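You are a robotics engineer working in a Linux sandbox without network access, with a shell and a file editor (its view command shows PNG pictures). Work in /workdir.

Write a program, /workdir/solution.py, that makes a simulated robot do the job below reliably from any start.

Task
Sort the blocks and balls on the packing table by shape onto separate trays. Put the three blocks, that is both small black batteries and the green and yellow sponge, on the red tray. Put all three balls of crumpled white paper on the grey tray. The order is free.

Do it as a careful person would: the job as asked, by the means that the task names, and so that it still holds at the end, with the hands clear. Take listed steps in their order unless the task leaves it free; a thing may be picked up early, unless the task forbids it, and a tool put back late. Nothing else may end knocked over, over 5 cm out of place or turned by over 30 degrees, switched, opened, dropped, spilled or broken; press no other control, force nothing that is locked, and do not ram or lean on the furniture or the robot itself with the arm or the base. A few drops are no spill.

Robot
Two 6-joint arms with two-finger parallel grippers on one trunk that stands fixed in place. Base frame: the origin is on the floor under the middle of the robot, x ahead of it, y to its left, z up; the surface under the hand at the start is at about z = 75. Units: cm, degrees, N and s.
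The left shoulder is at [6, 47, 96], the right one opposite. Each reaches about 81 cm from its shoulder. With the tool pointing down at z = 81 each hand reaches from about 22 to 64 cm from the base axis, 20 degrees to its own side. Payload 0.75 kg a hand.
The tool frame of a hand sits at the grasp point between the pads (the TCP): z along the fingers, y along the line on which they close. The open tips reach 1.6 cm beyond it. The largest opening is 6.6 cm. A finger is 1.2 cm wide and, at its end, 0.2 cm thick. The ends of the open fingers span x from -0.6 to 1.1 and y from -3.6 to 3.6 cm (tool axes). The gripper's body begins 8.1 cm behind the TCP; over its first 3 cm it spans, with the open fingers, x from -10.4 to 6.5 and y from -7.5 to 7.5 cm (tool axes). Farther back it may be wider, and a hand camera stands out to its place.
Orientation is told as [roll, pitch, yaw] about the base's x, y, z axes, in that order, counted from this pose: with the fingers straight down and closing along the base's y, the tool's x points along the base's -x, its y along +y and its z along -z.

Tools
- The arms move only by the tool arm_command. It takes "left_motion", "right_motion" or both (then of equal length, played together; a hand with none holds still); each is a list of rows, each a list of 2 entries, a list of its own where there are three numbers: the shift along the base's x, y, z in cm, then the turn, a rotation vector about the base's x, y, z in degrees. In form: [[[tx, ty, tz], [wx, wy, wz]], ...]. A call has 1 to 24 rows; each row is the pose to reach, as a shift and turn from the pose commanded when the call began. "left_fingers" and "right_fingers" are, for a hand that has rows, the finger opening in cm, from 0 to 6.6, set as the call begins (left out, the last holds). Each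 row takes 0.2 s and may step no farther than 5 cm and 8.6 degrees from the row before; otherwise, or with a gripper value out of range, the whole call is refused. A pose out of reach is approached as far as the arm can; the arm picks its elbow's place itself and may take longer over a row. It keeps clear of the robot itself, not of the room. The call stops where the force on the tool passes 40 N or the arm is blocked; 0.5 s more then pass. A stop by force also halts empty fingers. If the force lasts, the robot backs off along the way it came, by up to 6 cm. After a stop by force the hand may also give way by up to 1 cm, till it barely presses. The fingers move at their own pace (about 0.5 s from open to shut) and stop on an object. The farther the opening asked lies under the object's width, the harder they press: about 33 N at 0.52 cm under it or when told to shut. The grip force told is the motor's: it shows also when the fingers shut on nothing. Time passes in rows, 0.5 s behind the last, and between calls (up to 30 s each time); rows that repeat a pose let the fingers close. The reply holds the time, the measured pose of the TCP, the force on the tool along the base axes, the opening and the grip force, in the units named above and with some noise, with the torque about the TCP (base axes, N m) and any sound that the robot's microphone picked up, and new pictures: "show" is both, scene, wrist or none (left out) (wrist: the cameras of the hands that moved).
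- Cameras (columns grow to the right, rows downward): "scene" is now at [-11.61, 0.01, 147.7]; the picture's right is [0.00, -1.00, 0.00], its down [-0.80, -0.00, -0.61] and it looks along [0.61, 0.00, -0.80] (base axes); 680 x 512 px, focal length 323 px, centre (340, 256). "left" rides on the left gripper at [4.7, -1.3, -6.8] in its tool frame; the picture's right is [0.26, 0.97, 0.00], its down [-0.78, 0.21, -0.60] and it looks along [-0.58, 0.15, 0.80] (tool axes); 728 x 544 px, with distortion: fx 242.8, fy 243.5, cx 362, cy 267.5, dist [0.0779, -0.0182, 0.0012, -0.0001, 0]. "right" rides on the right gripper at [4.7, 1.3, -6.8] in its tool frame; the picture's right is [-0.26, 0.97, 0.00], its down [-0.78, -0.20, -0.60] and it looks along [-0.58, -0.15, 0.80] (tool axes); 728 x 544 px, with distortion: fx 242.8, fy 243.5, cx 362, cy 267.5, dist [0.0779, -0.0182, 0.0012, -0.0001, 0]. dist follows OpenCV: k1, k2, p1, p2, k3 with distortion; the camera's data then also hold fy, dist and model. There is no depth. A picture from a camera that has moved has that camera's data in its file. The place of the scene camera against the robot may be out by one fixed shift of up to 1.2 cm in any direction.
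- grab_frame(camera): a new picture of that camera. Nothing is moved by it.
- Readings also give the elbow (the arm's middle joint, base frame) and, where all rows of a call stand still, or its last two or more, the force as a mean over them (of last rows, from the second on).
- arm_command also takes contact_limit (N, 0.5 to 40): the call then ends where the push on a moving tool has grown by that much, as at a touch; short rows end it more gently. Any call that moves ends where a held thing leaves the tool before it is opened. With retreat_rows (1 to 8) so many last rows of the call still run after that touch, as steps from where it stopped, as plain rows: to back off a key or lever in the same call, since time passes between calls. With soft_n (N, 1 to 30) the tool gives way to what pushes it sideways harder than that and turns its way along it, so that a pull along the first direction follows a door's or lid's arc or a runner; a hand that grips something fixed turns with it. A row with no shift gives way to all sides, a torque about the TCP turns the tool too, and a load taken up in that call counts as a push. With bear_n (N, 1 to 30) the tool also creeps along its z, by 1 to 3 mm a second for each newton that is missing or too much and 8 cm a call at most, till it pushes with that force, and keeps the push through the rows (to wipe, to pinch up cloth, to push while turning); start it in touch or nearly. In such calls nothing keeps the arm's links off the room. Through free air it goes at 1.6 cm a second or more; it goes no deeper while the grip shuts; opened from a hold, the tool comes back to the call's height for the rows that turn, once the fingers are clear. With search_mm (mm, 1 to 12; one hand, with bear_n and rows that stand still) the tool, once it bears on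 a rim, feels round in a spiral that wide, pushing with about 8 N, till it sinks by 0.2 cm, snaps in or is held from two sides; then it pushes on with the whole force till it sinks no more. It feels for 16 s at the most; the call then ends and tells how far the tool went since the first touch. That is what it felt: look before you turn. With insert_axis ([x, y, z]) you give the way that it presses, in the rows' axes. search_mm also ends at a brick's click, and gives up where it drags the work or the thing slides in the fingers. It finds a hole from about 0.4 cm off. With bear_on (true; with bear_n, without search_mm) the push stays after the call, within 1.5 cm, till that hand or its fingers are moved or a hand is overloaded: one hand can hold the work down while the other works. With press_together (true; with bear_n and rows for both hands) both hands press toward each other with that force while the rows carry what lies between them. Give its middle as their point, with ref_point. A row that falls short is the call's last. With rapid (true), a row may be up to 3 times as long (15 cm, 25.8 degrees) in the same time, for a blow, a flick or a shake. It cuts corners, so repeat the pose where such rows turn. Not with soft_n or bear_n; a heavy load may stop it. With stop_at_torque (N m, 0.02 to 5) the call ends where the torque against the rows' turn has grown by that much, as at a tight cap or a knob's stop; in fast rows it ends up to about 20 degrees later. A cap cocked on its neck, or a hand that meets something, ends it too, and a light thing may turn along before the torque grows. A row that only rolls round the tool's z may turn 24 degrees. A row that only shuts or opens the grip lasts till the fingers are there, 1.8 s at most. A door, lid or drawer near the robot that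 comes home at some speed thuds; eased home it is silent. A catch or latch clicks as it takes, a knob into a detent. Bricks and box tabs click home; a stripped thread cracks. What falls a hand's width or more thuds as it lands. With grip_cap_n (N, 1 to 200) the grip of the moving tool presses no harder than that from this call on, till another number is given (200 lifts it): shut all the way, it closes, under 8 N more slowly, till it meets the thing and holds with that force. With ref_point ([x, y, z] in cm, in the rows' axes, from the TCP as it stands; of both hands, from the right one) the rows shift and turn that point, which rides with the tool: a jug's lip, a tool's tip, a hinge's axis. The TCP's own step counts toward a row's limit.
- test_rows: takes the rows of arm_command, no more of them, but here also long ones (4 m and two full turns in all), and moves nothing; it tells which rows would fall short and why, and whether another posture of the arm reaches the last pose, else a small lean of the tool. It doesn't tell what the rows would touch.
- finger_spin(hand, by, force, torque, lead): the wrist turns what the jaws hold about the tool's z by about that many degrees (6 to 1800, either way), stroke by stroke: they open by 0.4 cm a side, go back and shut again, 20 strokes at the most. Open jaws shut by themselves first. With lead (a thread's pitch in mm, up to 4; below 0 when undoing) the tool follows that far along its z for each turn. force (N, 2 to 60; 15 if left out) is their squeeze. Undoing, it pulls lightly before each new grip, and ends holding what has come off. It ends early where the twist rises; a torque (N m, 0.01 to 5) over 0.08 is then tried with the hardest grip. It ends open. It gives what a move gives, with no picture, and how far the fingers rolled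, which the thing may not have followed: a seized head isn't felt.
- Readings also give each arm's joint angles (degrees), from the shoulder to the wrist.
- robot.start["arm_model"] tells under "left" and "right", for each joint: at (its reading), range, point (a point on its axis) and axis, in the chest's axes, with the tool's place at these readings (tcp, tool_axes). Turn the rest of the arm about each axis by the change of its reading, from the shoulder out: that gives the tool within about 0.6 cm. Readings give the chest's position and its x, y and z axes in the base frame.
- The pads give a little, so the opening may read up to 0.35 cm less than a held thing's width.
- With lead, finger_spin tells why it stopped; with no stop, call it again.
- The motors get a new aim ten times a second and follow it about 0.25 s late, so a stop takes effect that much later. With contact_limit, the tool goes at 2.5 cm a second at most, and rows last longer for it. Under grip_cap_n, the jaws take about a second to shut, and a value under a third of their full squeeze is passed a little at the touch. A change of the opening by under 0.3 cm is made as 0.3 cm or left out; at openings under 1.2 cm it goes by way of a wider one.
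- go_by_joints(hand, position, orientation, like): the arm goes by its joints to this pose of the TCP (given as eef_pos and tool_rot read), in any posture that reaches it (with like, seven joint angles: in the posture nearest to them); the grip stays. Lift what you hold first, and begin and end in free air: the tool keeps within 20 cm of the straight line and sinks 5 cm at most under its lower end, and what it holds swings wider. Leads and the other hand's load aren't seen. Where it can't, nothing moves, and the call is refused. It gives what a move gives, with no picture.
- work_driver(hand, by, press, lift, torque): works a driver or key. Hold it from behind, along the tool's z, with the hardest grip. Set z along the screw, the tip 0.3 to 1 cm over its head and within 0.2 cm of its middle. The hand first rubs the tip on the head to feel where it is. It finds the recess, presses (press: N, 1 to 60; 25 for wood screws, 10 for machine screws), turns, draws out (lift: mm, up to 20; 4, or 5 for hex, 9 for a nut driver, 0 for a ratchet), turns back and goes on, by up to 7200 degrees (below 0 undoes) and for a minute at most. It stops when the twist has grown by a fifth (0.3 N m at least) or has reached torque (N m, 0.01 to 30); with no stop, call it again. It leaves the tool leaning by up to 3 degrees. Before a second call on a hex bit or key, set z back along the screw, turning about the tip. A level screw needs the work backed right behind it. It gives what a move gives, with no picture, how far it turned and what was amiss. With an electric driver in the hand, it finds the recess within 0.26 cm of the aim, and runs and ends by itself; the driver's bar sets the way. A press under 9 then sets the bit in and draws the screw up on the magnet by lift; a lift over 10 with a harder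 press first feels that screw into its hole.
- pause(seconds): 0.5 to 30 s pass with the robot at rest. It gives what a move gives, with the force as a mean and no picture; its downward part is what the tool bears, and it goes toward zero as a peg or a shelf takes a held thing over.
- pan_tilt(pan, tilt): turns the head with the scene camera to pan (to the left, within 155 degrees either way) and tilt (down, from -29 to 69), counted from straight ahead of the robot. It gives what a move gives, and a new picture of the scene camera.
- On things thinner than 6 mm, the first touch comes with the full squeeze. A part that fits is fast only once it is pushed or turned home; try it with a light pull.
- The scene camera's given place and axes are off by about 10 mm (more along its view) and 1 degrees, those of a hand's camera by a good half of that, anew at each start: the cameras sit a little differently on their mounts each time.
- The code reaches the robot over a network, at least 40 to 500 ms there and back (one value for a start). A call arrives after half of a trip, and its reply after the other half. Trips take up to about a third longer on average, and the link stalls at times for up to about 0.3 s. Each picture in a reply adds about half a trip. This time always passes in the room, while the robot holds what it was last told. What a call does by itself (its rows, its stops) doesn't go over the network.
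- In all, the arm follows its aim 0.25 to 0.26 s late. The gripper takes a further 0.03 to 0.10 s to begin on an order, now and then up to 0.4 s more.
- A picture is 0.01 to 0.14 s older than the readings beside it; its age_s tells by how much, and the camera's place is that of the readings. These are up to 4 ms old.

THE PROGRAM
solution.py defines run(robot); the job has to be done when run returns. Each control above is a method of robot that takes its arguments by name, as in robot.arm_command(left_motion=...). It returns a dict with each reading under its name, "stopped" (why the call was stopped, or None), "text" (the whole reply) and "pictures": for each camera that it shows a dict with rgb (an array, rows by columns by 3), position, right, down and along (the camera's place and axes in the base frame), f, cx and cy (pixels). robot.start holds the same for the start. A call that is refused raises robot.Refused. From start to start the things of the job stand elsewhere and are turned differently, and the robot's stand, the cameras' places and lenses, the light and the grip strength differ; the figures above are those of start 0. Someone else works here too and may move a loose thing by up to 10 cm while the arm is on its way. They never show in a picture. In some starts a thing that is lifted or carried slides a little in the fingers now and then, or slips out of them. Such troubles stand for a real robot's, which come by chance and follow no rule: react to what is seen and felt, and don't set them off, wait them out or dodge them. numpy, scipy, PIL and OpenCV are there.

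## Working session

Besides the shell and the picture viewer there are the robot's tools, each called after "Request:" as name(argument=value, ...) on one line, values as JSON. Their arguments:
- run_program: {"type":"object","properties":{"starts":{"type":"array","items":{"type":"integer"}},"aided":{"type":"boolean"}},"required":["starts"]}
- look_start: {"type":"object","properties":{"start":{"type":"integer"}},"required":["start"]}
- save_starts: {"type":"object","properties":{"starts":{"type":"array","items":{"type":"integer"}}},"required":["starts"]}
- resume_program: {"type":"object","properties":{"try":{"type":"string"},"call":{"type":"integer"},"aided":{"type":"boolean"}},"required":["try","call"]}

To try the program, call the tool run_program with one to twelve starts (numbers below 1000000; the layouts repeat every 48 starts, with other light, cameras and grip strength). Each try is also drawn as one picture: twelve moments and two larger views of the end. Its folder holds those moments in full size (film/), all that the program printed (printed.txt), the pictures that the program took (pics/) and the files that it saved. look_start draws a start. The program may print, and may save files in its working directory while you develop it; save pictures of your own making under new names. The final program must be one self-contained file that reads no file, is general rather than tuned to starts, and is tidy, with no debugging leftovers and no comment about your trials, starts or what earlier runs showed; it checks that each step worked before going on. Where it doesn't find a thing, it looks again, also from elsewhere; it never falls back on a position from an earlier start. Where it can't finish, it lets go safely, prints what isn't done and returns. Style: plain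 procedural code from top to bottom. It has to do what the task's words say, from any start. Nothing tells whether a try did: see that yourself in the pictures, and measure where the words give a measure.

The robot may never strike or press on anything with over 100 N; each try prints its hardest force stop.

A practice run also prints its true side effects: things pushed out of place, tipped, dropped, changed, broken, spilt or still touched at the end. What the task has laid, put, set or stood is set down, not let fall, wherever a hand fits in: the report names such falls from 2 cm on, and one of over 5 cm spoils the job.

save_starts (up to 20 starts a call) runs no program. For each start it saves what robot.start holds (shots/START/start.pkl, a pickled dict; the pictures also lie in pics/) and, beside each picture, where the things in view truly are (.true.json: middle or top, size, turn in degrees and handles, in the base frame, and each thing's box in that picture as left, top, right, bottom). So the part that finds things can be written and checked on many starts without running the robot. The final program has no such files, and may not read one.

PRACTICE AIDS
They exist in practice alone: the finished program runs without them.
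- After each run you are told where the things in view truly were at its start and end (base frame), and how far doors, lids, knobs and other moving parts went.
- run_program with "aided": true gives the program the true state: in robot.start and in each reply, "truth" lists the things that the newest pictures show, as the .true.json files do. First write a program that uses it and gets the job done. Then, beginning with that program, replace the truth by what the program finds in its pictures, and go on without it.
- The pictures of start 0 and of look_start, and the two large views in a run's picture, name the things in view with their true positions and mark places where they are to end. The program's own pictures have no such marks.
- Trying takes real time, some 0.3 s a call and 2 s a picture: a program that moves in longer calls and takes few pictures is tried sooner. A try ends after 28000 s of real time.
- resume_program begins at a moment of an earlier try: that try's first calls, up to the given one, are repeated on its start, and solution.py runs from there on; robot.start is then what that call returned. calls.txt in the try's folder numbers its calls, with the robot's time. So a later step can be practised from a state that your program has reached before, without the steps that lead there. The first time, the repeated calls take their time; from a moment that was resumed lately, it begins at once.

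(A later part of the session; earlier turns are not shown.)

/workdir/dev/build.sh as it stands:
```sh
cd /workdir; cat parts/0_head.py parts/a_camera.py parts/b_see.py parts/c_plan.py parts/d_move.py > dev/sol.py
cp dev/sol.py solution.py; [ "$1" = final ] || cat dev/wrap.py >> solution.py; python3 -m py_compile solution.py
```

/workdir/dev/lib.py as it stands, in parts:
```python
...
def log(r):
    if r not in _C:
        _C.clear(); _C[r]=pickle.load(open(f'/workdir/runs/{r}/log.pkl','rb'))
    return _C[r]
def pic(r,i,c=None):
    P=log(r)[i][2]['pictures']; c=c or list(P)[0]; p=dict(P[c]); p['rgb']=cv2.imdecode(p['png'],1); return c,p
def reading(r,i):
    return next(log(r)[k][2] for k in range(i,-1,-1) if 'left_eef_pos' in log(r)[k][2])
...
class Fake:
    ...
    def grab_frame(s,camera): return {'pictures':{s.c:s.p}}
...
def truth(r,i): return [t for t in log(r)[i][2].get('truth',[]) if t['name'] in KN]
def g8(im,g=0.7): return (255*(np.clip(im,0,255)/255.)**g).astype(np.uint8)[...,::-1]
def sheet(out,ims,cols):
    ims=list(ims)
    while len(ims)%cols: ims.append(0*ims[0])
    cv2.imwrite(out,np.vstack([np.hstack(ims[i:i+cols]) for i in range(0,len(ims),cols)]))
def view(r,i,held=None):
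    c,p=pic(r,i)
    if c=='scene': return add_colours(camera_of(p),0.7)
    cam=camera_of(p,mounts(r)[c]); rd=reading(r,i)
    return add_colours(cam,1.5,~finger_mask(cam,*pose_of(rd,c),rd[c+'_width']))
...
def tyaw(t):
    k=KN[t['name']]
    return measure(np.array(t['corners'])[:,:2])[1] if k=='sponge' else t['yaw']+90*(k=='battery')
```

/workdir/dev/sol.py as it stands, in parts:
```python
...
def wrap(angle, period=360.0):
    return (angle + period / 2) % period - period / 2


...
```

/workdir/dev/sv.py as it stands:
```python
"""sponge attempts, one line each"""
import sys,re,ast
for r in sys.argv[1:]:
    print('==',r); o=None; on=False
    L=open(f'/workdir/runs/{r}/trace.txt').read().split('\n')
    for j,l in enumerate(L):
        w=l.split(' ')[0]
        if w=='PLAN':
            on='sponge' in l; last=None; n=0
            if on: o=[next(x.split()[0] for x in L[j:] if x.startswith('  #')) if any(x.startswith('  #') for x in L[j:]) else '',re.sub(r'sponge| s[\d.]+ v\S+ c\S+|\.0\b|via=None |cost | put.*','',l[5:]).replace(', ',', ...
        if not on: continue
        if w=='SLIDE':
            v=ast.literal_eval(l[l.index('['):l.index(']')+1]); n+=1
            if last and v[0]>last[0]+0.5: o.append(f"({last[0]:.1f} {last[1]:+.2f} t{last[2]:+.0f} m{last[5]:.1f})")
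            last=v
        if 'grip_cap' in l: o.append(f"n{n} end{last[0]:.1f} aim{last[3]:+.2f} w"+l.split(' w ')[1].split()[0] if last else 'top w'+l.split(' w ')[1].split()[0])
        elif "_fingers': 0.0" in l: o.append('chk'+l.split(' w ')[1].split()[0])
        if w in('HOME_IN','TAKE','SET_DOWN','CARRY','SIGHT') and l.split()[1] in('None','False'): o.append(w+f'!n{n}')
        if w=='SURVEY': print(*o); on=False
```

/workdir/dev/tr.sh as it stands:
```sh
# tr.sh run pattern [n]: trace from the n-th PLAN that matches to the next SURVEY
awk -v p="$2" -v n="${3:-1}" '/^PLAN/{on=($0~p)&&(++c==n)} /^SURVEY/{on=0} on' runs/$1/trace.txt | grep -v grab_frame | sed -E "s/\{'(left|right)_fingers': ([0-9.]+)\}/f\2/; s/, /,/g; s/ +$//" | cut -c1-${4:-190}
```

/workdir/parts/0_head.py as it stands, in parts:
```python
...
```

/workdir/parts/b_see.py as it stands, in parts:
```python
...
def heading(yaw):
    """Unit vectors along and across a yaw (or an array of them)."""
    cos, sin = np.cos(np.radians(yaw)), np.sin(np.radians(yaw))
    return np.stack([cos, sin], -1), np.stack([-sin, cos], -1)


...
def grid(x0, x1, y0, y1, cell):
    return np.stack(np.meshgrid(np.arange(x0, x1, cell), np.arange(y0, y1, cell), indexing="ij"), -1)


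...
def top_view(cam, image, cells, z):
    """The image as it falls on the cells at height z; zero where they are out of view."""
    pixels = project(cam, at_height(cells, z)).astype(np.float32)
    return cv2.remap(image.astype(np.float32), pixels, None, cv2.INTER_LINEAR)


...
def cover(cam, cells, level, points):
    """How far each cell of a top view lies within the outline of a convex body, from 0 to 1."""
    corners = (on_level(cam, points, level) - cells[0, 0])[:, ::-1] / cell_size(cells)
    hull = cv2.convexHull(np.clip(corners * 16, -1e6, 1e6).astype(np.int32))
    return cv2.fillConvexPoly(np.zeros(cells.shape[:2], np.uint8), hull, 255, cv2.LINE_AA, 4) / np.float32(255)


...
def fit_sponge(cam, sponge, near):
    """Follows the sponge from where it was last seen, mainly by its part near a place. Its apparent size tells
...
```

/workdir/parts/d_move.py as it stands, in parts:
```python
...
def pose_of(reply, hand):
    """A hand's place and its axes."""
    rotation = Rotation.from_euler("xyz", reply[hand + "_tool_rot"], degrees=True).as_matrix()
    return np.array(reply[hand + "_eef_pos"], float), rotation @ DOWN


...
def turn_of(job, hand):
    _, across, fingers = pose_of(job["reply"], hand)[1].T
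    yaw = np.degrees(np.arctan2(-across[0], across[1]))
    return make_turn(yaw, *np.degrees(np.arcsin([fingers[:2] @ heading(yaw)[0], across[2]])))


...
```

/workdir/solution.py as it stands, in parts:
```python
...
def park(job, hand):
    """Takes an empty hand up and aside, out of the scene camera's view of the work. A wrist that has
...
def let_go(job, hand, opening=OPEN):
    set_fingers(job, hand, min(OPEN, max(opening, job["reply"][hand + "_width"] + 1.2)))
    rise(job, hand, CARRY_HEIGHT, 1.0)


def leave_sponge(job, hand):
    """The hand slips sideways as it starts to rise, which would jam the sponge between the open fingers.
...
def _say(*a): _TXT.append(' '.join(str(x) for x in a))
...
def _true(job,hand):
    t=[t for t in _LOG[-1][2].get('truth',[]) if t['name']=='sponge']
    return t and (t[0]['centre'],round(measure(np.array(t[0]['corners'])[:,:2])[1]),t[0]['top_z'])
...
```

```bash
cd /workdir && python3 dev/sv.py 021_start12 021_start9 021_start30; sh dev/tr.sh 021_start30 sponge 3 150 | sed -n '/grip_cap/,$p' | head -50
```

```text
== 021_start12
#16 [26.35,-28.39]y52 right o-2.4 twist 9 grip [52,0,0] (5.3 -0.04 t-1 m0.4) n13 end2.2 aim+0.22 w4.65 chk0.0
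== 021_start9
#18 [25.67,-28.79]y-84 right o2.4 twist 53 grip [96,4,0] (4.1 +0.03 t+3 m0.4) (5.1 +0.32 t-1 m0.3) n19 end3.2 aim-0.21 w4.04 chk0.01
#90 [35.58,-8.44]y59 right o2.4 twist 6 grip [59,10,0] n9 end2.3 aim+0.00 w4.79 chk0.0
#143 [36.68,-18.8]y79 right o2.4 twist 37 grip [79,8,0] n9 end2.5 aim+0.00 w4.47 chk0.0
#196 [29.58,-16.49]y35 right o-2.4 twist -18 grip [35,-4,0] (4.9 +0.03 t-3 m0.5) (5.4 -0.14 t+1 m0.5) n18 end2.3 aim+0.11 w4.63 chk0.0
#269 [35.65,-14.73]y71 right o2.4 twist 23 grip [71,8,0] n10 end2.3 aim+0.00 w4.67 chk1.12 chk0.07
#331 [34.1,-21.57]y-87 right o-2.4 twist 51 grip [93,-2,0] (5.5 +0.25 t-1 m0.2) (4.4 -0.07 t-1 m0.3) n18 end3.3 aim+0.25 w4.6 chk0.0
== 021_start30
#18 [43.82,-28.14]y40 right o2.4 twist 14 grip [40,10,0] n9 end2.6 aim+0.00 w4.43 chk0.0
#73 [33.34,-18.19]y30 right o2.4 twist -17 grip [30,6,0] (4.0 +0.11 t+2 m0.5) (4.1 -0.09 t-2 m0.4) (3.9 +0.10 t+3 m0.7) (4.2 -0.07 t-3 m0.6) (3.9 -0.00 t+4 m0.6) TAKE!n34
#161 [36.01,-15.66]y38 right o-2.4 twist -8 grip [38,2,0] (4.9 -0.07 t-2 m0.5) (5.2 -0.05 t+3 m0.5) n17 end2.7 aim+0.12 w4.64 chk0.0
#231 [34.86,-23.53]y-67 right o2.4 twist 74 grip [113,28,0] SIGHT!n0 HOME_IN!n0 TAKE!n0
#236 [34.98,-23.8]y-66 right o2.4 twist 75 grip [114,14,0] SIGHT!n0 HOME_IN!n0 TAKE!n0
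#241 [34.93,-23.75]y-66 right o2.4 twist 75 grip [114,30,0] SIGHT!n0 HOME_IN!n0 TAKE!n0
  #207 r 6 [0.0,0.0,0.0] {'grip_cap_n': 8,'right_fingers': 0.0} -> [36.82,-15.14,77.74] [38.0,2.0,0.0] F [8.0,9.0,-1.0] w 4.64 5.2
  #208 r 6 [0.0,0.0,8.3]  -> [36.85,-15.1,85.63] [38.0,2.0,-0.0] F [-0.0,0.0,-10.0] w 4.64 4.9
TAKE ([36.82,-15.14,77.74],[38.0,2.0,0.0])
  #209 r 4 [-1.5,-4.6,0.4]  -> [35.47,-19.39,86.72] [60.0,10.0,1.0] F [11.0,11.0,-4.0] w 4.64 4.7
  #210 r 1 [-0.1,-0.3,-1.4]  -> [35.47,-19.63,86.18] [60.0,10.0,0.0] F [7.0,5.0,2.0] w 4.64 4.5
CARRY True
  #211 r 3 [-0.1,-0.1,-1.0]  -> [35.46,-19.78,85.64] [60.0,10.0,-0.0] F [-5.0,-5.0,2.0] w 4.64 4.6
  #212 r 3 [-0.1,0.1,-1.0]  -> [35.27,-19.68,84.61] [60.0,9.0,-0.0] F [-3.0,-4.0,6.0] w 4.64 4.8
  #213 r 3 [0.1,-0.0,-1.0]  -> [35.38,-19.52,83.87] [60.0,9.0,0.0] F [1.0,2.0,6.0] w 4.64 4.4
  #214 r 3 [-0.0,-0.2,-1.0]  -> [35.42,-19.65,82.84] [60.0,9.0,0.0] F [0.0,2.0,6.0] w 4.64 5.4
  #215 r 3 [-0.1,-0.0,-1.0]  -> [35.39,-19.8,81.78] [60.0,9.0,-0.0] F [2.0,0.0,6.0] w 4.64 4.4
  #216 r 3 [-0.1,0.1,-1.0]  -> [35.19,-19.78,80.73] [60.0,9.0,-0.0] F [-0.0,-1.0,6.0] w 4.64 5.0
  #217 r 3 [0.1,0.1,-1.0]  -> [35.35,-19.55,79.83] [60.0,9.0,0.0] F [1.0,1.0,6.0] w 4.64 5.4
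  #218 r 3 [-0.0,-0.1,-1.0]  -> [35.38,-19.58,78.87] [60.0,9.0,0.0] F [2.0,2.0,6.0] w 4.64 4.8
  #219 r 3 [-0.0,-0.1,-1.0]  -> [35.44,-19.78,77.91] [60.0,9.0,-0.0] F [3.0,2.0,7.0] w 4.64 4.7
SINK 0.07
  #220 r 1 [0.0,0.0,0.7]  -> [35.29,-19.89,77.86] [60.0,9.0,-0.0] F [5.0,4.0,-2.0] w 4.64 5.6
  #221 r 1 [0.0,0.0,0.7]  -> [34.94,-20.18,77.81] [60.0,8.0,0.0] F [4.0,4.0,-8.0] w 4.64 4.9
  #222 r 1 [0.0,0.0,0.7]  -> [34.77,-20.38,78.25] [60.0,7.0,0.0] F [2.0,1.0,-11.0] w 4.64 4.7
  #223 r 3 [0.0,0.0,0.0] f6.6 -> [34.79,-20.39,78.28] [60.0,7.0,0.0] F [2.0,1.0,-10.0] w 6.59 0.1
  #224 r 4 [0.0,0.0,3.2]  -> [34.64,-20.42,81.33] [60.0,7.0,0.0] F [-1.0,-1.0,-10.0] w 6.59 0.1
  #225 r 6 [0.0,0.0,0.0] f0.0 -> [34.75,-20.24,81.59] [60.0,7.0,1.0] F [2.0,3.0,-2.0] w 0.0 31.3
  #226 r 3 [0.0,0.0,0.0] f6.6 -> [34.76,-20.28,81.64] [60.0,7.0,0.0] F [-1.0,-1.0,-8.0] w 6.59 0.0
  #227 r 5 [0.0,0.0,4.4]  -> [34.79,-20.2,85.68] [60.0,7.0,1.0] F [0.0,1.0,-10.0] w 6.59 0.1
SET_DOWN True
  #228 r 2 [0.0,0.0,2.3]  -> [34.85,-20.1,87.99] [60.0,7.0,1.0] F [0.0,1.0,-10.0] w 6.59 0.0
  #229 r 9 [-1.9,-31.9,15.0] f6.6 -> [33.44,-51.35,103.69] [0.0,1.0,-1.0] F [1.0,0.0,-8.0] w 6.59 0.0
```

```bash
cd /workdir && sed -n '218,226p' runs/021_start30/calls.txt | cut -c1-150; sh dev/build.sh && cat >> solution.py <<'EOF'
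def _run(robot):
    h='right'; job={"robot": robot, "reply": robot.start, "grips": {'left':False,'right':True}}
    oc=command
    def cmd(job,hand,rows,fingers=None,**o):
        s=oc(job,hand,rows,fingers,**o); r=robot.grab_frame(camera=h); _say('TRUE',_true(job,h)); return s
    globals()['command']=cmd
    leave_sponge(job,h); let_go(job,h); park(job,h)
EOF
```

```text
218 244.7 s arm_command
219 245.9 s arm_command
220 246.7 s arm_command
221 247.5 s arm_command
222 248.3 s arm_command
223 249.8 s arm_command
224 251.2 s arm_command
225 256.8 s arm_command
226 258.4 s arm_command
```

Request:
resume_program(try="021_start30", call=219, aided=true)

```text
start 30: the program ran to its end; ended at 266 s after 20 calls; force stops 0; side effects: none; picture: runs/022_start30/film.png
truly, at the start (base frame, cm): printer battery middle [32.4, -3.5, 76.5], turned -136.0 degrees; red tray top [65.0, 0.0, 75.3], turned -90.0 degrees; printer battery middle [45.4, 18.5, 76.5], turned 44.0 degrees; sponge middle [44.1, -28.3, 76.6]; crumpled wrapper middle [28.8, 27.7, 77.0], turned -176.0 degrees; grey tray top [63.0, 21.5, 75.4], turned -90.0 degrees; paper ball middle [32.1, 15.4, 77.2], turned 41.0 degrees; paper ball middle [29.5, 37.2, 77.2], turned 15.0 degrees; green pass sticker middle [55.0, 35.1, 75.1], turned -90.0 degrees; parcel scale tare button middle [53.8, 49.0, 76.9], slid to -0.0 (shut 0.0, open 0.2); green pass sticker middle [60.0, 35.5, 75.1], turned -80.0 degrees; sticker sheet middle [60.0, 35.5, 75.0], turned -86.0 degrees; grey tray middle [63.0, 21.5, 76.5], turned -90.0 degrees; green pass sticker middle [65.0, 35.8, 75.1], turned -70.0 degrees; parcel scale middle [64.5, 56.5, 75.9], turned -90.0 degrees
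truly, at the end (base frame, cm): printer battery middle [32.4, -3.5, 76.5], turned -136.0 degrees; red tray top [65.0, 0.0, 75.3], turned -90.0 degrees; printer battery middle [45.4, 18.5, 76.5], turned 44.0 degrees; sponge middle [32.4, -21.0, 76.6]; crumpled wrapper middle [28.8, 27.7, 77.0], turned -176.0 degrees; grey tray top [63.0, 21.5, 75.4], turned -90.0 degrees; paper ball middle [32.1, 15.4, 77.2], turned 41.0 degrees; paper ball middle [29.5, 37.2, 77.2], turned 15.0 degrees; parcel scale tare button middle [53.8, 49.0, 76.9], slid to -0.0 (shut 0.0, open 0.2); green pass sticker middle [55.0, 35.1, 75.1], turned -90.0 degrees; mailer box right flap middle [66.7, -42.4, 82.6], turned to 152.0 degrees (shut 0.0, open 180.0); parcel scale middle [64.5, 56.5, 75.9], turned -90.0 degrees; green pass sticker middle [60.0, 35.5, 75.1], turned -80.0 degrees; sticker sheet middle [60.0, 35.5, 75.0], turned -86.0 degrees
truly, parts that move: parcel scale tare button slides from 0 (shut) to 2 (open) mm: -0 at the start, -0 to -0 on the way, -0 at the end; mailer box right flap turns from 0 (shut) to 180 (open) degrees: 152 at the start, 152 to 152 on the way, 152 at the end; mailer box left flap turns from 0 (shut) to 180 (open) degrees: 180.1 at the start, 180.1 to 180.1 on the way, 180.1 at the end
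```

```bash
cd /workdir && grep -v grab runs/022_start30/trace.txt | paste - - | sed -E 's/, /,/g' | cut -c1-170; python3 - <<'EOF'
exec(open('/workdir/dev/lib.py').read())
r='022_start30'; ims=[cv2.resize(g8(pic(r,i)[1]['rgb'],0.6),None,fx=.42,fy=.42,interpolation=cv2.INTER_AREA) for i in (6,8,10,12,14,16)]
cam=pic('021_start30',233)[1] if log('021_start30')[233][2]['pictures'] else None
sheet('/tmp/a.png',ims,3)
EOF
ls runs/021_start30/film
```

```text
  #1 r 1 [0.0,0.0,0.7]  -> [35.28,-19.86,77.85] [60.0,9.0,-0.0] F [5.0,4.0,-2.0] w 4.64 5.0  	TRUE ([34.2,-21.9,76.7],60,78.5)
  #3 r 1 [0.0,0.0,0.7]  -> [34.94,-20.16,77.83] [60.0,8.0,0.0] F [6.0,6.0,-9.0] w 4.64 5.4  	TRUE ([33.9,-22.3,76.7],61,78.4)
  #5 r 1 [0.0,0.0,0.7]  -> [34.76,-20.39,78.24] [60.0,7.0,0.0] F [2.0,1.0,-10.0] w 4.64 4.9  	TRUE ([33.7,-22.5,76.9],61,78.8)
  #7 r 3 [0.0,0.0,0.0] {'right_fingers': 6.6} -> [34.79,-20.4,78.29] [60.0,7.0,0.0] F [3.0,2.0,-10.0] w 6.59 0.2  	TRUE ([33.7,-22.4,76.6],60,78.2)
  #9 r 4 [0.0,0.0,3.2]  -> [34.66,-20.38,81.27] [60.0,7.0,0.0] F [-1.0,0.0,-10.0] w 6.59 0.0  	TRUE ([34.1,-22.3,77.5],60,79.9)
  #11 r 6 [0.0,0.0,0.0] {'right_fingers': 0.0} -> [34.85,-20.22,81.67] [60.0,7.0,0.0] F [3.0,2.0,-1.0] w 0.18 4.8  	TRUE ([31.9,-20.8,77.6],60,80.3)
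  #13 r 3 [0.0,0.0,0.0] {'right_fingers': 6.6} -> [34.86,-20.2,81.71] [60.0,7.0,0.0] F [2.0,2.0,-8.0] w 6.59 0.1  	TRUE ([32.4,-21.0,76.6],60,78.2)
  #15 r 5 [0.0,0.0,4.3]  -> [34.82,-20.17,85.62] [60.0,7.0,1.0] F [1.0,-0.0,-10.0] w 6.59 0.0  	TRUE ([32.4,-21.0,76.6],60,78.2)
  #17 r 2 [0.0,0.0,2.4]  -> [34.83,-20.11,88.0] [60.0,7.0,1.0] F [0.0,1.0,-10.0] w 6.59 0.0  	TRUE ([32.4,-21.0,76.6],60,78.2)
  #19 r 9 [-1.8,-31.9,15.0] {'right_fingers': 6.6} -> [33.46,-51.33,103.78] [0.0,1.0,-1.0] F [-1.0,0.0,-7.0] w 6.59 0.1  	TRUE ([32.4,-21.0,76.6],60,78.2)
00_0s.png
01_21s.png
02_38s.png
03_61s.png
04_84s.png
05_110s.png
06_123s.png
07_154s.png
08_187s.png
09_231s.png
10_264s.png
11_298s.png
```

View /tmp/a.png

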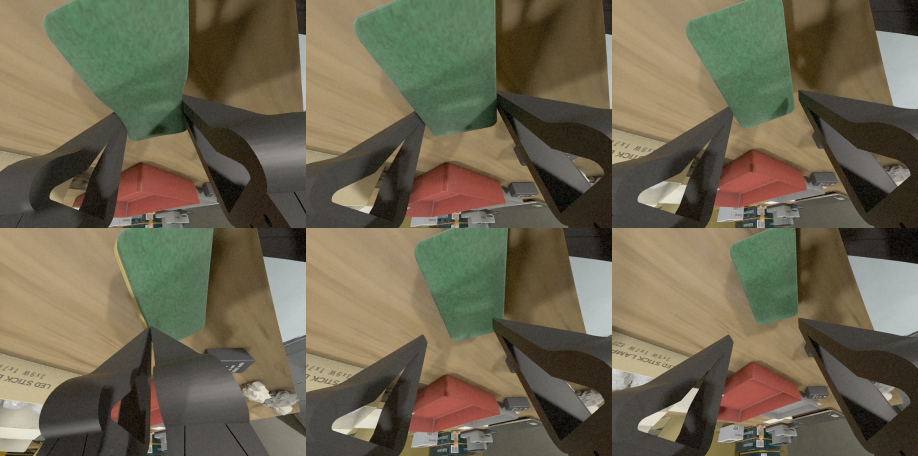

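```bash
cd /workdir && python3 - <<'EOF'
exec(open('/workdir/dev/lib.py').read())
r='022_start30'
for i in (6,8,10,12):
    t=[t for t in truth(r,i) if t['name']=='sponge'][0]; tcp,ax=pose_of(reading(r,i),'right')
    C=np.array(t['corners']); H=np.array(heading(60.))
    print(i,{k:v for k,v in t.items() if k not in('corners','box','name')}); print(np.round(np.c_[(C[:,:2]-tcp[:2])@H.T,C[:,2:]],2).tolist())
sheet('/tmp/a.png',[g8(pic(r,i)[1]['rgb'],0.5)[0:400,90:640] for i in (8,10)],2)
EOF
```

```text
6 {'centre': [33.7, -22.5, 76.9], 'top_z': 78.8}
[[2.07, -3.01, 76.0], [1.98, 2.95, 76.1], [-6.97, 2.86, 77.9], [-6.83, -3.18, 77.9]]
8 {'centre': [33.7, -22.4, 76.6], 'top_z': 78.2}
[[2.2, -3.01, 75.3], [2.2, 2.99, 75.3], [-6.76, 2.9, 76.7], [-6.75, -3.1, 75.3]]
10 {'centre': [34.1, -22.3, 77.5], 'top_z': 79.9}
[[2.64, -3.61, 77.2], [2.43, 2.74, 78.7], [-6.52, 2.66, 77.7], [-6.32, -3.69, 76.2]]
12 {'centre': [31.9, -20.8, 77.6], 'top_z': 80.3}
[[2.48, -1.05, 77.6], [2.54, 5.45, 78.0], [-6.47, 5.44, 77.6], [-6.44, -1.0, 77.1]]
```

View /tmp/a.png

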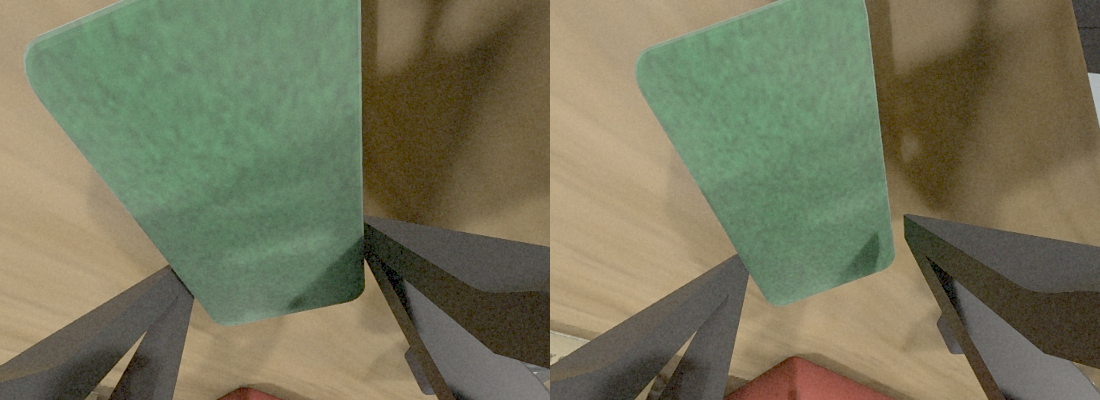

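```bash
cd /workdir && cat > dev/c5.py <<'EOF'
exec(open('/workdir/dev/lib.py').read())
import ast
def ring(r=0.7,L=9.,W=6.):
    P=[]
    for k,(sx,sy) in enumerate(((1,1),(-1,1),(-1,-1),(1,-1))):
        for a in np.radians(90*k+np.array([0,30,60,90])): P.append([sx*(L/2-r)+r*np.cos(a),sy*(W/2-r)+r*np.sin(a)])
    return np.array(P)
RING=ring()
def fit6(cam,f,near,n=6,rad=9):
    (x,y),level=f['at'],f['top']; cells=grid(x-8,x+8,y-8,y+8,0.05)
    warm,green,light=np.moveaxis(top_view(cam,cam['colours'],cells,level),-1,0)
    w=(top_view(cam,cam['clear'],cells,level)>0.99)*np.where(light>-2.8,1,0.4)/(1+(np.linalg.norm(cells-near,axis=-1)/rad)**4)
    own=(green-warm/2>0.26)&(green>-0.025); M=cv2.GaussianBlur((w*(1-2.*own)).astype(np.float32),(0,0),2)*0.0025
    def pts(c):
        H=np.array(heading(f['yaw']+c[2]*12.7)); c=np.r_[c,0,0]
        z=level+c[3]+RING[:,1]*c[4]/3+RING[:,0]*c[5]/4.5
        xy=f['at']+c[:2]+RING@H
        return np.vstack([np.c_[xy,z-0.1],np.c_[xy,z-0.8]])
    c=np.zeros(n)
    for reach in (0.5,-0.2,0.1):
        c=minimize(lambda c:np.vdot(M,cover(cam,cells,level,pts(c))),c,method='Nelder-Mead',options={'initial_simplex':c+reach*np.eye(n+1,n,-1),'xatol':0.005,'fatol':0.005}).x
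    c=np.r_[c,0,0]; return dict(at=f['at']+c[:2],yaw=f['yaw']+c[2]*12.7,top=level+c[3],roll=np.degrees(c[4]/3),pitch=np.degrees(c[5]/4.5))
if __name__=='__main__':
  for a in sys.argv[1:]:
    r,lo,hi=a.split(':'); L=open(f'runs/{r}/trace.txt').read().split('\n'); o=[]
    for j,l in enumerate(L):
        if not l.startswith('SLIDE'): continue
        i=int(next(L[k] for k in range(j,0,-1) if 'grab_frame' in L[k]).split()[0][1:])
        if not int(lo)<=i<=int(hi): continue
        t=[t for t in truth(r,i) if t['name']=='sponge'][0]; h=pic(r,i)[0]; tcp,ax=pose_of(reading(r,i),h); turn=turn_of({'reply':reading(r,i)},h); cam=view(r,i)
        f=fit_sponge(cam,dict(kind='sponge',at=np.array(t['centre'][:2]),yaw=turn[0]+wrap(tyaw(t)-turn[0],180),**KINDS['sponge']),tcp[:2]); g=fit6(cam,f,tcp[:2])
        rel=lambda f:np.array(heading(f['yaw']))@(f['at']-tcp[:2])
        o.append(f"{rel(f)[0]:.1f} {rel(f)[1]:+.2f}>{rel(g)[1]:+.2f} y{g['yaw']-f['yaw']:+.1f} r{g['roll']-turn[2]:+.1f} p{g['pitch']:+.1f}")
    print(a,' | '.join(o))
EOF
python3 dev/c5.py 021_start30:85:102 021_start30:28:46 019_start9:190:200 019_start4:166:183 018_start10:229:242 021_start9:100:115 021_start9:205:220
```

```text
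021_start30:85:102 8.2 -0.13>-0.11 y-0.1 r-0.3 p+0.4 | 7.5 -0.04>-0.05 y+0.2 r+0.1 p+0.4 | 6.7 -0.08>-0.07 y+0.0 r-0.1 p+0.3 | 5.9 -0.04>-0.04 y+0.1 r-0.2 p+0.3 | 5.1 -0.04>-0.03 y+0.1 r-0.1 p+0.2 | 4.3 +0.00>+0.01 y+0.1 r-0.4 p+0.3 | 4.1 +0.05>+0.04 y+0.3 r-0.8 p+0.1 | 7.8 -0.07>-0.06 y+0.1 r-0.1 p+0.5 | 7.3 +0.08>+0.07 y+0.2 r-0.2 p+0.4
021_start30:28:46 8.1 -0.07>+0.00 y-0.4 r-1.0 p+0.1 | 7.4 -0.00>+0.05 y-0.2 r-1.2 p+0.2 | 6.6 +0.01>+0.05 y-0.1 r-1.3 p+0.3 | 5.9 -0.03>+0.02 y-0.1 r-1.6 p+0.3 | 5.1 -0.08>-0.04 y+0.0 r-1.8 p+0.4 | 4.3 +0.06>+0.10 y-0.1 r-1.9 p+0.3 | 3.6 +0.05>+0.10 y-0.0 r-2.2 p+0.4 | 3.1 +0.05>+0.11 y+0.2 r-3.1 p+0.3
019_start9:190:200 7.3 -0.57>-0.57 y+0.1 r-0.8 p-0.7 | 6.2 +0.16>+0.11 y+0.7 r-0.4 p-0.6 | 5.3 +0.24>+0.20 y+0.5 r+0.0 p-0.6 | 4.5 +0.22>+0.20 y+0.5 r-0.9 p-0.7 | 4.3 +0.17>+0.17 y+0.2 r-1.1 p-0.7
019_start4:166:183 7.7 +0.32>+0.42 y-0.5 r-1.5 p+0.1 | 7.3 +0.04>+0.11 y-0.3 r-1.6 p+0.5 | 6.4 -0.09>+0.01 y-0.4 r-3.2 p+0.8 | 5.3 -0.20>-0.09 y-0.1 r-3.6 p+0.6 | 7.6 +0.12>+0.21 y-0.4 r-1.7 p+0.1 | 7.1 +0.15>+0.25 y-0.6 r-1.9 p+0.3 | 6.0 -0.14>-0.05 y-0.2 r-3.2 p+0.9 | 5.2 -0.23>-0.12 y-0.4 r-3.5 p+0.5
018_start10:229:242 8.1 -0.14>-0.40 y+2.7 r+2.5 p+1.8 | 7.2 +0.03>-0.17 y+2.4 r+2.4 p+1.7 | 6.3 -0.02>-0.20 y+2.2 r+2.1 p+1.8 | 5.3 +0.04>-0.13 y+2.0 r+2.1 p+2.0 | 4.3 +0.14>-0.06 y+2.5 r+1.9 p+2.0 | 3.6 +0.19>-0.02 y+2.2 r+1.7 p+2.0 | 3.0 +0.16>-0.01 y+1.6 r+1.9 p+2.0
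021_start9:100:115 8.1 -0.22>-0.22 y+0.2 r+0.1 p-1.1 | 7.4 -0.08>-0.07 y+0.1 r+0.2 p-1.1 | 6.7 +0.05>+0.05 y+0.2 r+0.1 p-1.2 | 6.0 +0.28>+0.27 y+0.3 r-0.2 p-1.0 | 5.1 -0.06>-0.01 y-0.1 r-0.4 p-0.9 | 4.2 +0.12>+0.12 y+0.2 r-0.5 p-0.8 | 3.5 +0.00>+0.00 y+0.4 r-0.8 p-0.7 | 2.8 +0.03>+0.03 y+0.4 r-0.7 p-0.9
021_start9:205:220 -7.4 +0.16>+0.17 y+0.0 r+0.7 p-0.2 | -6.5 +0.17>+0.15 y-0.1 r+1.1 p-0.3 | -5.7 +0.03>+0.01 y-0.3 r+0.8 p-0.9 | -5.1 -0.03>-0.06 y-0.3 r+0.3 p-0.9 | -5.0 -0.03>-0.08 y-0.9 r-1.1 p-1.3 | -7.3 +0.14>+0.15 y-0.0 r+0.5 p-0.9
```

```bash
cd /workdir && ls . parts dev && wc -l parts/* && cat parts/0_head.py parts/a_camera.py
```

```text
.:
__pycache__
dev
old1
old2
old3
parts
pics
runs
shots
solution.py
start0

dev:
all4.sh
base.py
build.sh
c1.py
c2.py
c3.py
c4.py
c5.py
cam.py
e1.py
e2.py
e3.py
e4.py
e5.py
e6.py
e7.py
e8.py
e9.py
ed.py
ev.py
g.png
grid.py
h.png
lib.py
m0.png
m1.png
map.py
mont.py
mv.py
nom.pkl
pics.py
rows.pkl
sol.py
sv.py
t1.py
t2.py
t3.py
t4.py
t5.py
tab.py
tr.sh
v1.py
v2.py
v3.py
v4.py
v5.py
v6.py
v7.py
wrap.py
x1.py
x2.py
x3.py

parts:
0_head.py
a_camera.py
b_see.py
c_plan.py
d_move.py
   53 parts/0_head.py
   86 parts/a_camera.py
  296 parts/b_see.py
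  269 parts/c_plan.py
  458 parts/d_move.py
 1162 total
"""Sort the blocks onto the red tray and the paper balls onto the grey tray.

Each round looks at the table with the scene camera, plans one transfer, homes in on
the thing with the hand's camera, and sets it down by feel. Units: cm, degrees, N.
"""
import itertools

import cv2
import numpy as np
from scipy import ndimage
from scipy.optimize import least_squares, minimize
from scipy.spatial.transform import Rotation

# The work. "round" is the radius of a thing's corners, "force" the grip to hold it with.
TABLE = 75.0
TRAYS = {"red": {"size": (34.0, 22.0), "top": 80.0, "round": 0.0},
         "grey": {"size": (24.0, 20.0), "top": 78.0, "round": 0.0}}
TRAY_FLOOR = 0.35
PER_TRAY = 3
KINDS = {"sponge": {"size": (9.0, 6.0), "top": 78.2, "round": 0.5, "tray": "red", "force": 8},
         "battery": {"size": (7.0, 4.0), "top": 78.0, "round": 0.0, "tray": "red", "force": 20},
         "long ball": {"size": (9.0, 5.0), "top": 79.0, "round": 2.3, "tray": "grey", "force": 10},
         "ball": {"size": (5.5, 5.2), "top": 79.5, "round": 2.5, "tray": "grey", "force": 10}}

# The robot. Points of the hand are in tool axes, those of a finger from its inner face.
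HANDS = {"left": 1, "right": -1}
SHOULDER = np.array([6.0, 47.0, 96.0])
ARM_LENGTH, REACH, EASY_REACH, WRIST = 60.6, 59.0, 56.3, 20.0
DECK_EDGE, DECK_TOP = 18.0, 83.5
OPEN = 6.6
UP = np.array([0.0, 0.0, 1.0])
DOWN = np.diag([-1.0, 1.0, -1.0])
FINGER_EDGES = (((1.3, 1.29, -0.9), (0.8, 0.19, 1.6), 14),
                ((0.8, 0.0, 1.6), (-0.19, 0.0, 1.6), 5),
                ((-0.19, 0.0, 1.6), (-1.28, 0.3, -1.4), 14))
FINGER = np.vstack([np.linspace(*ends, 4) for ends in (((-0.4, 0.2, 1.6), (-1.0, 1.0, -0.5)), ((-1.2, 1.2, -1.2), (-2.4, 2.0, -4.5)),
                                                       ((0.9, 0.2, 1.6), (1.3, 1.1, -0.5)), ((1.6, 1.4, -1.3), (2.9, 2.1, -4.0)))])
BODY = np.array([(x, y, -6.8) for x in (-2.5, 2.5) for y in (-7.5, 7.5)]
                + [(x, y, z) for x, z in ((5.0, -6.7), (6.5, -7.7), (-10.4, -8.1), (-7.0, -8.1))
                   for y in (-2.0, 2.0)] + [(4.0, 0.0, -9.5)])

# The moves.
GRIP_HEIGHT = 77.5
CARRY_HEIGHT = 86.0
LOOK_BACK = 11.0
END_GRIP, SHALLOW_GRIP, RUN_UP = 2.4, 3.3, 8.0
LEANS = np.arange(-10.0, 40.1, 2.0)
RELAY_COST = 3.0
TOO_COSTLY = 60.0
TRIES = 6
ROUNDS = 30


# ---------------------------------------------------------------- cameras

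def camera_of(picture, mount=np.zeros(6)):
    """A picture with its lens and pose. mount corrects the pose: a shift in cm
    and a turn in degrees, both along the camera's own axes."""
    axes = np.array([picture["right"], picture["down"], picture["along"]], float)
    fx, fy = picture["f"], picture.get("fy", picture["f"])
    return {"rgb": picture["rgb"],
            "lens": np.array([[fx, 0, picture["cx"]], [0, fy, picture["cy"]], [0, 0, 1.0]]),
            "dist": np.array(picture.get("dist", np.zeros(5)), float),
            "at": np.array(picture["position"], float) + mount[:3] @ axes,
            "axes": Rotation.from_rotvec(mount[3:], degrees=True).as_matrix() @ axes}


def project(cam, points):
    """Pixels of points (..., 3); far outside the picture for those out of view."""
    local = (np.asarray(points, float) - cam["at"]) @ cam["axes"].T
    depth = np.maximum(local[..., 2], 1e-3)
    x, y = local[..., 0] / depth, local[..., 1] / depth
    r2 = x * x + y * y
    k1, k2, p1, p2 = cam["dist"][:4]
    gain = 1 + k1 * r2 + k2 * r2 * r2
    bent = np.stack([x * gain + 2 * p1 * x * y + p2 * (r2 + 2 * x * x),
                     y * gain + 2 * p2 * x * y + p1 * (r2 + 2 * y * y)], -1)
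    pixels = bent * np.diag(cam["lens"])[:2] + cam["lens"][:2, 2]
    return np.where((r2 < 3.4)[..., None], pixels, -1000.0)


def sample(image, pixels):
    return ndimage.map_coordinates(image, [pixels[..., 1], pixels[..., 0]], order=1, mode="nearest")


def find_edges(image, pixels, normals, reach):
    """The steepest rise of the image along each normal."""
    steps = np.arange(-reach - 1, reach + 1.01, 0.25)
    profile = sample(image, pixels[:, None] + normals[:, None] * steps[:, None])
    rise = profile[:, 8:] - profile[:, :-8]
    return pixels + normals * steps[4:-4][rise.argmax(1)][:, None]


def finger_outline(cam, tcp, axes, opening=OPEN):
    """Pixels and outward normals along the outline of the fingers' ends."""
    pixels, normals = [], []
    for side in (1, -1):
        for start, end, count in FINGER_EDGES:
            line = np.linspace(start, end, count + 2)[1:-1] + [0, opening / 2, 0]
            seen = project(cam, tcp + (line * [1, side, 1]) @ axes.T)
            along = np.gradient(seen, axis=0)
            along /= np.linalg.norm(along, axis=1, keepdims=True) + 1e-9
            pixels.append(seen)
            normals.append(-side * np.c_[along[:, 1], -along[:, 0]])
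    return np.vstack(pixels), np.vstack(normals)


def fit_mount(picture, tcp, axes, brightness):
    """How a hand's camera really sits on the hand, from the dark fingers in its pictures."""
    def outline(mount):
        return finger_outline(camera_of(picture, mount), tcp, axes)

    def contrast(mount):
        pixels, normals = outline(mount)
        step = sample(brightness, pixels + 5 * normals) - sample(brightness, pixels - 5 * normals)
        return np.clip(step, -1, 0.6).sum()

    across = np.arange(-1.8, 1.81, 0.15)
    mount = max((np.array([x, y, z, 0, 0, 0]) for x in across for y in across
                 for z in (-1.2, -0.6, 0, 0.6, 1.2)), key=contrast)
    for reach in (10, 6, 3):
        pixels, normals = outline(mount)
        edges = find_edges(brightness, pixels, normals, reach)
        mount = least_squares(lambda m: np.r_[((outline(m)[0] - edges) * normals).sum(1), m],
                              mount, loss="cauchy", f_scale=0.8).x
    return mount


def finger_mask(cam, tcp, axes, opening):
    """The pixels that the fingers, and the hand behind them, may cover."""
    height, width = cam["rgb"].shape[:2]
    mask = np.zeros((height, width), np.uint8)
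    outlines = sorted(np.split(finger_outline(cam, tcp, axes, opening)[0], 2), key=lambda line: line[:, 0].mean())
    for outline, side in zip(outlines, (0, width)):
        foot = outline[-1] + 4 * (outline[-1] - outline[-8])
        polygon = np.vstack([outline, foot, (side, height + 200), (side, outline[0, 1] - 25)])
        cv2.fillPoly(mask, [polygon.round().astype(np.int32)], 1)
    return morph(mask, cv2.MORPH_DILATE, disc(3))
```

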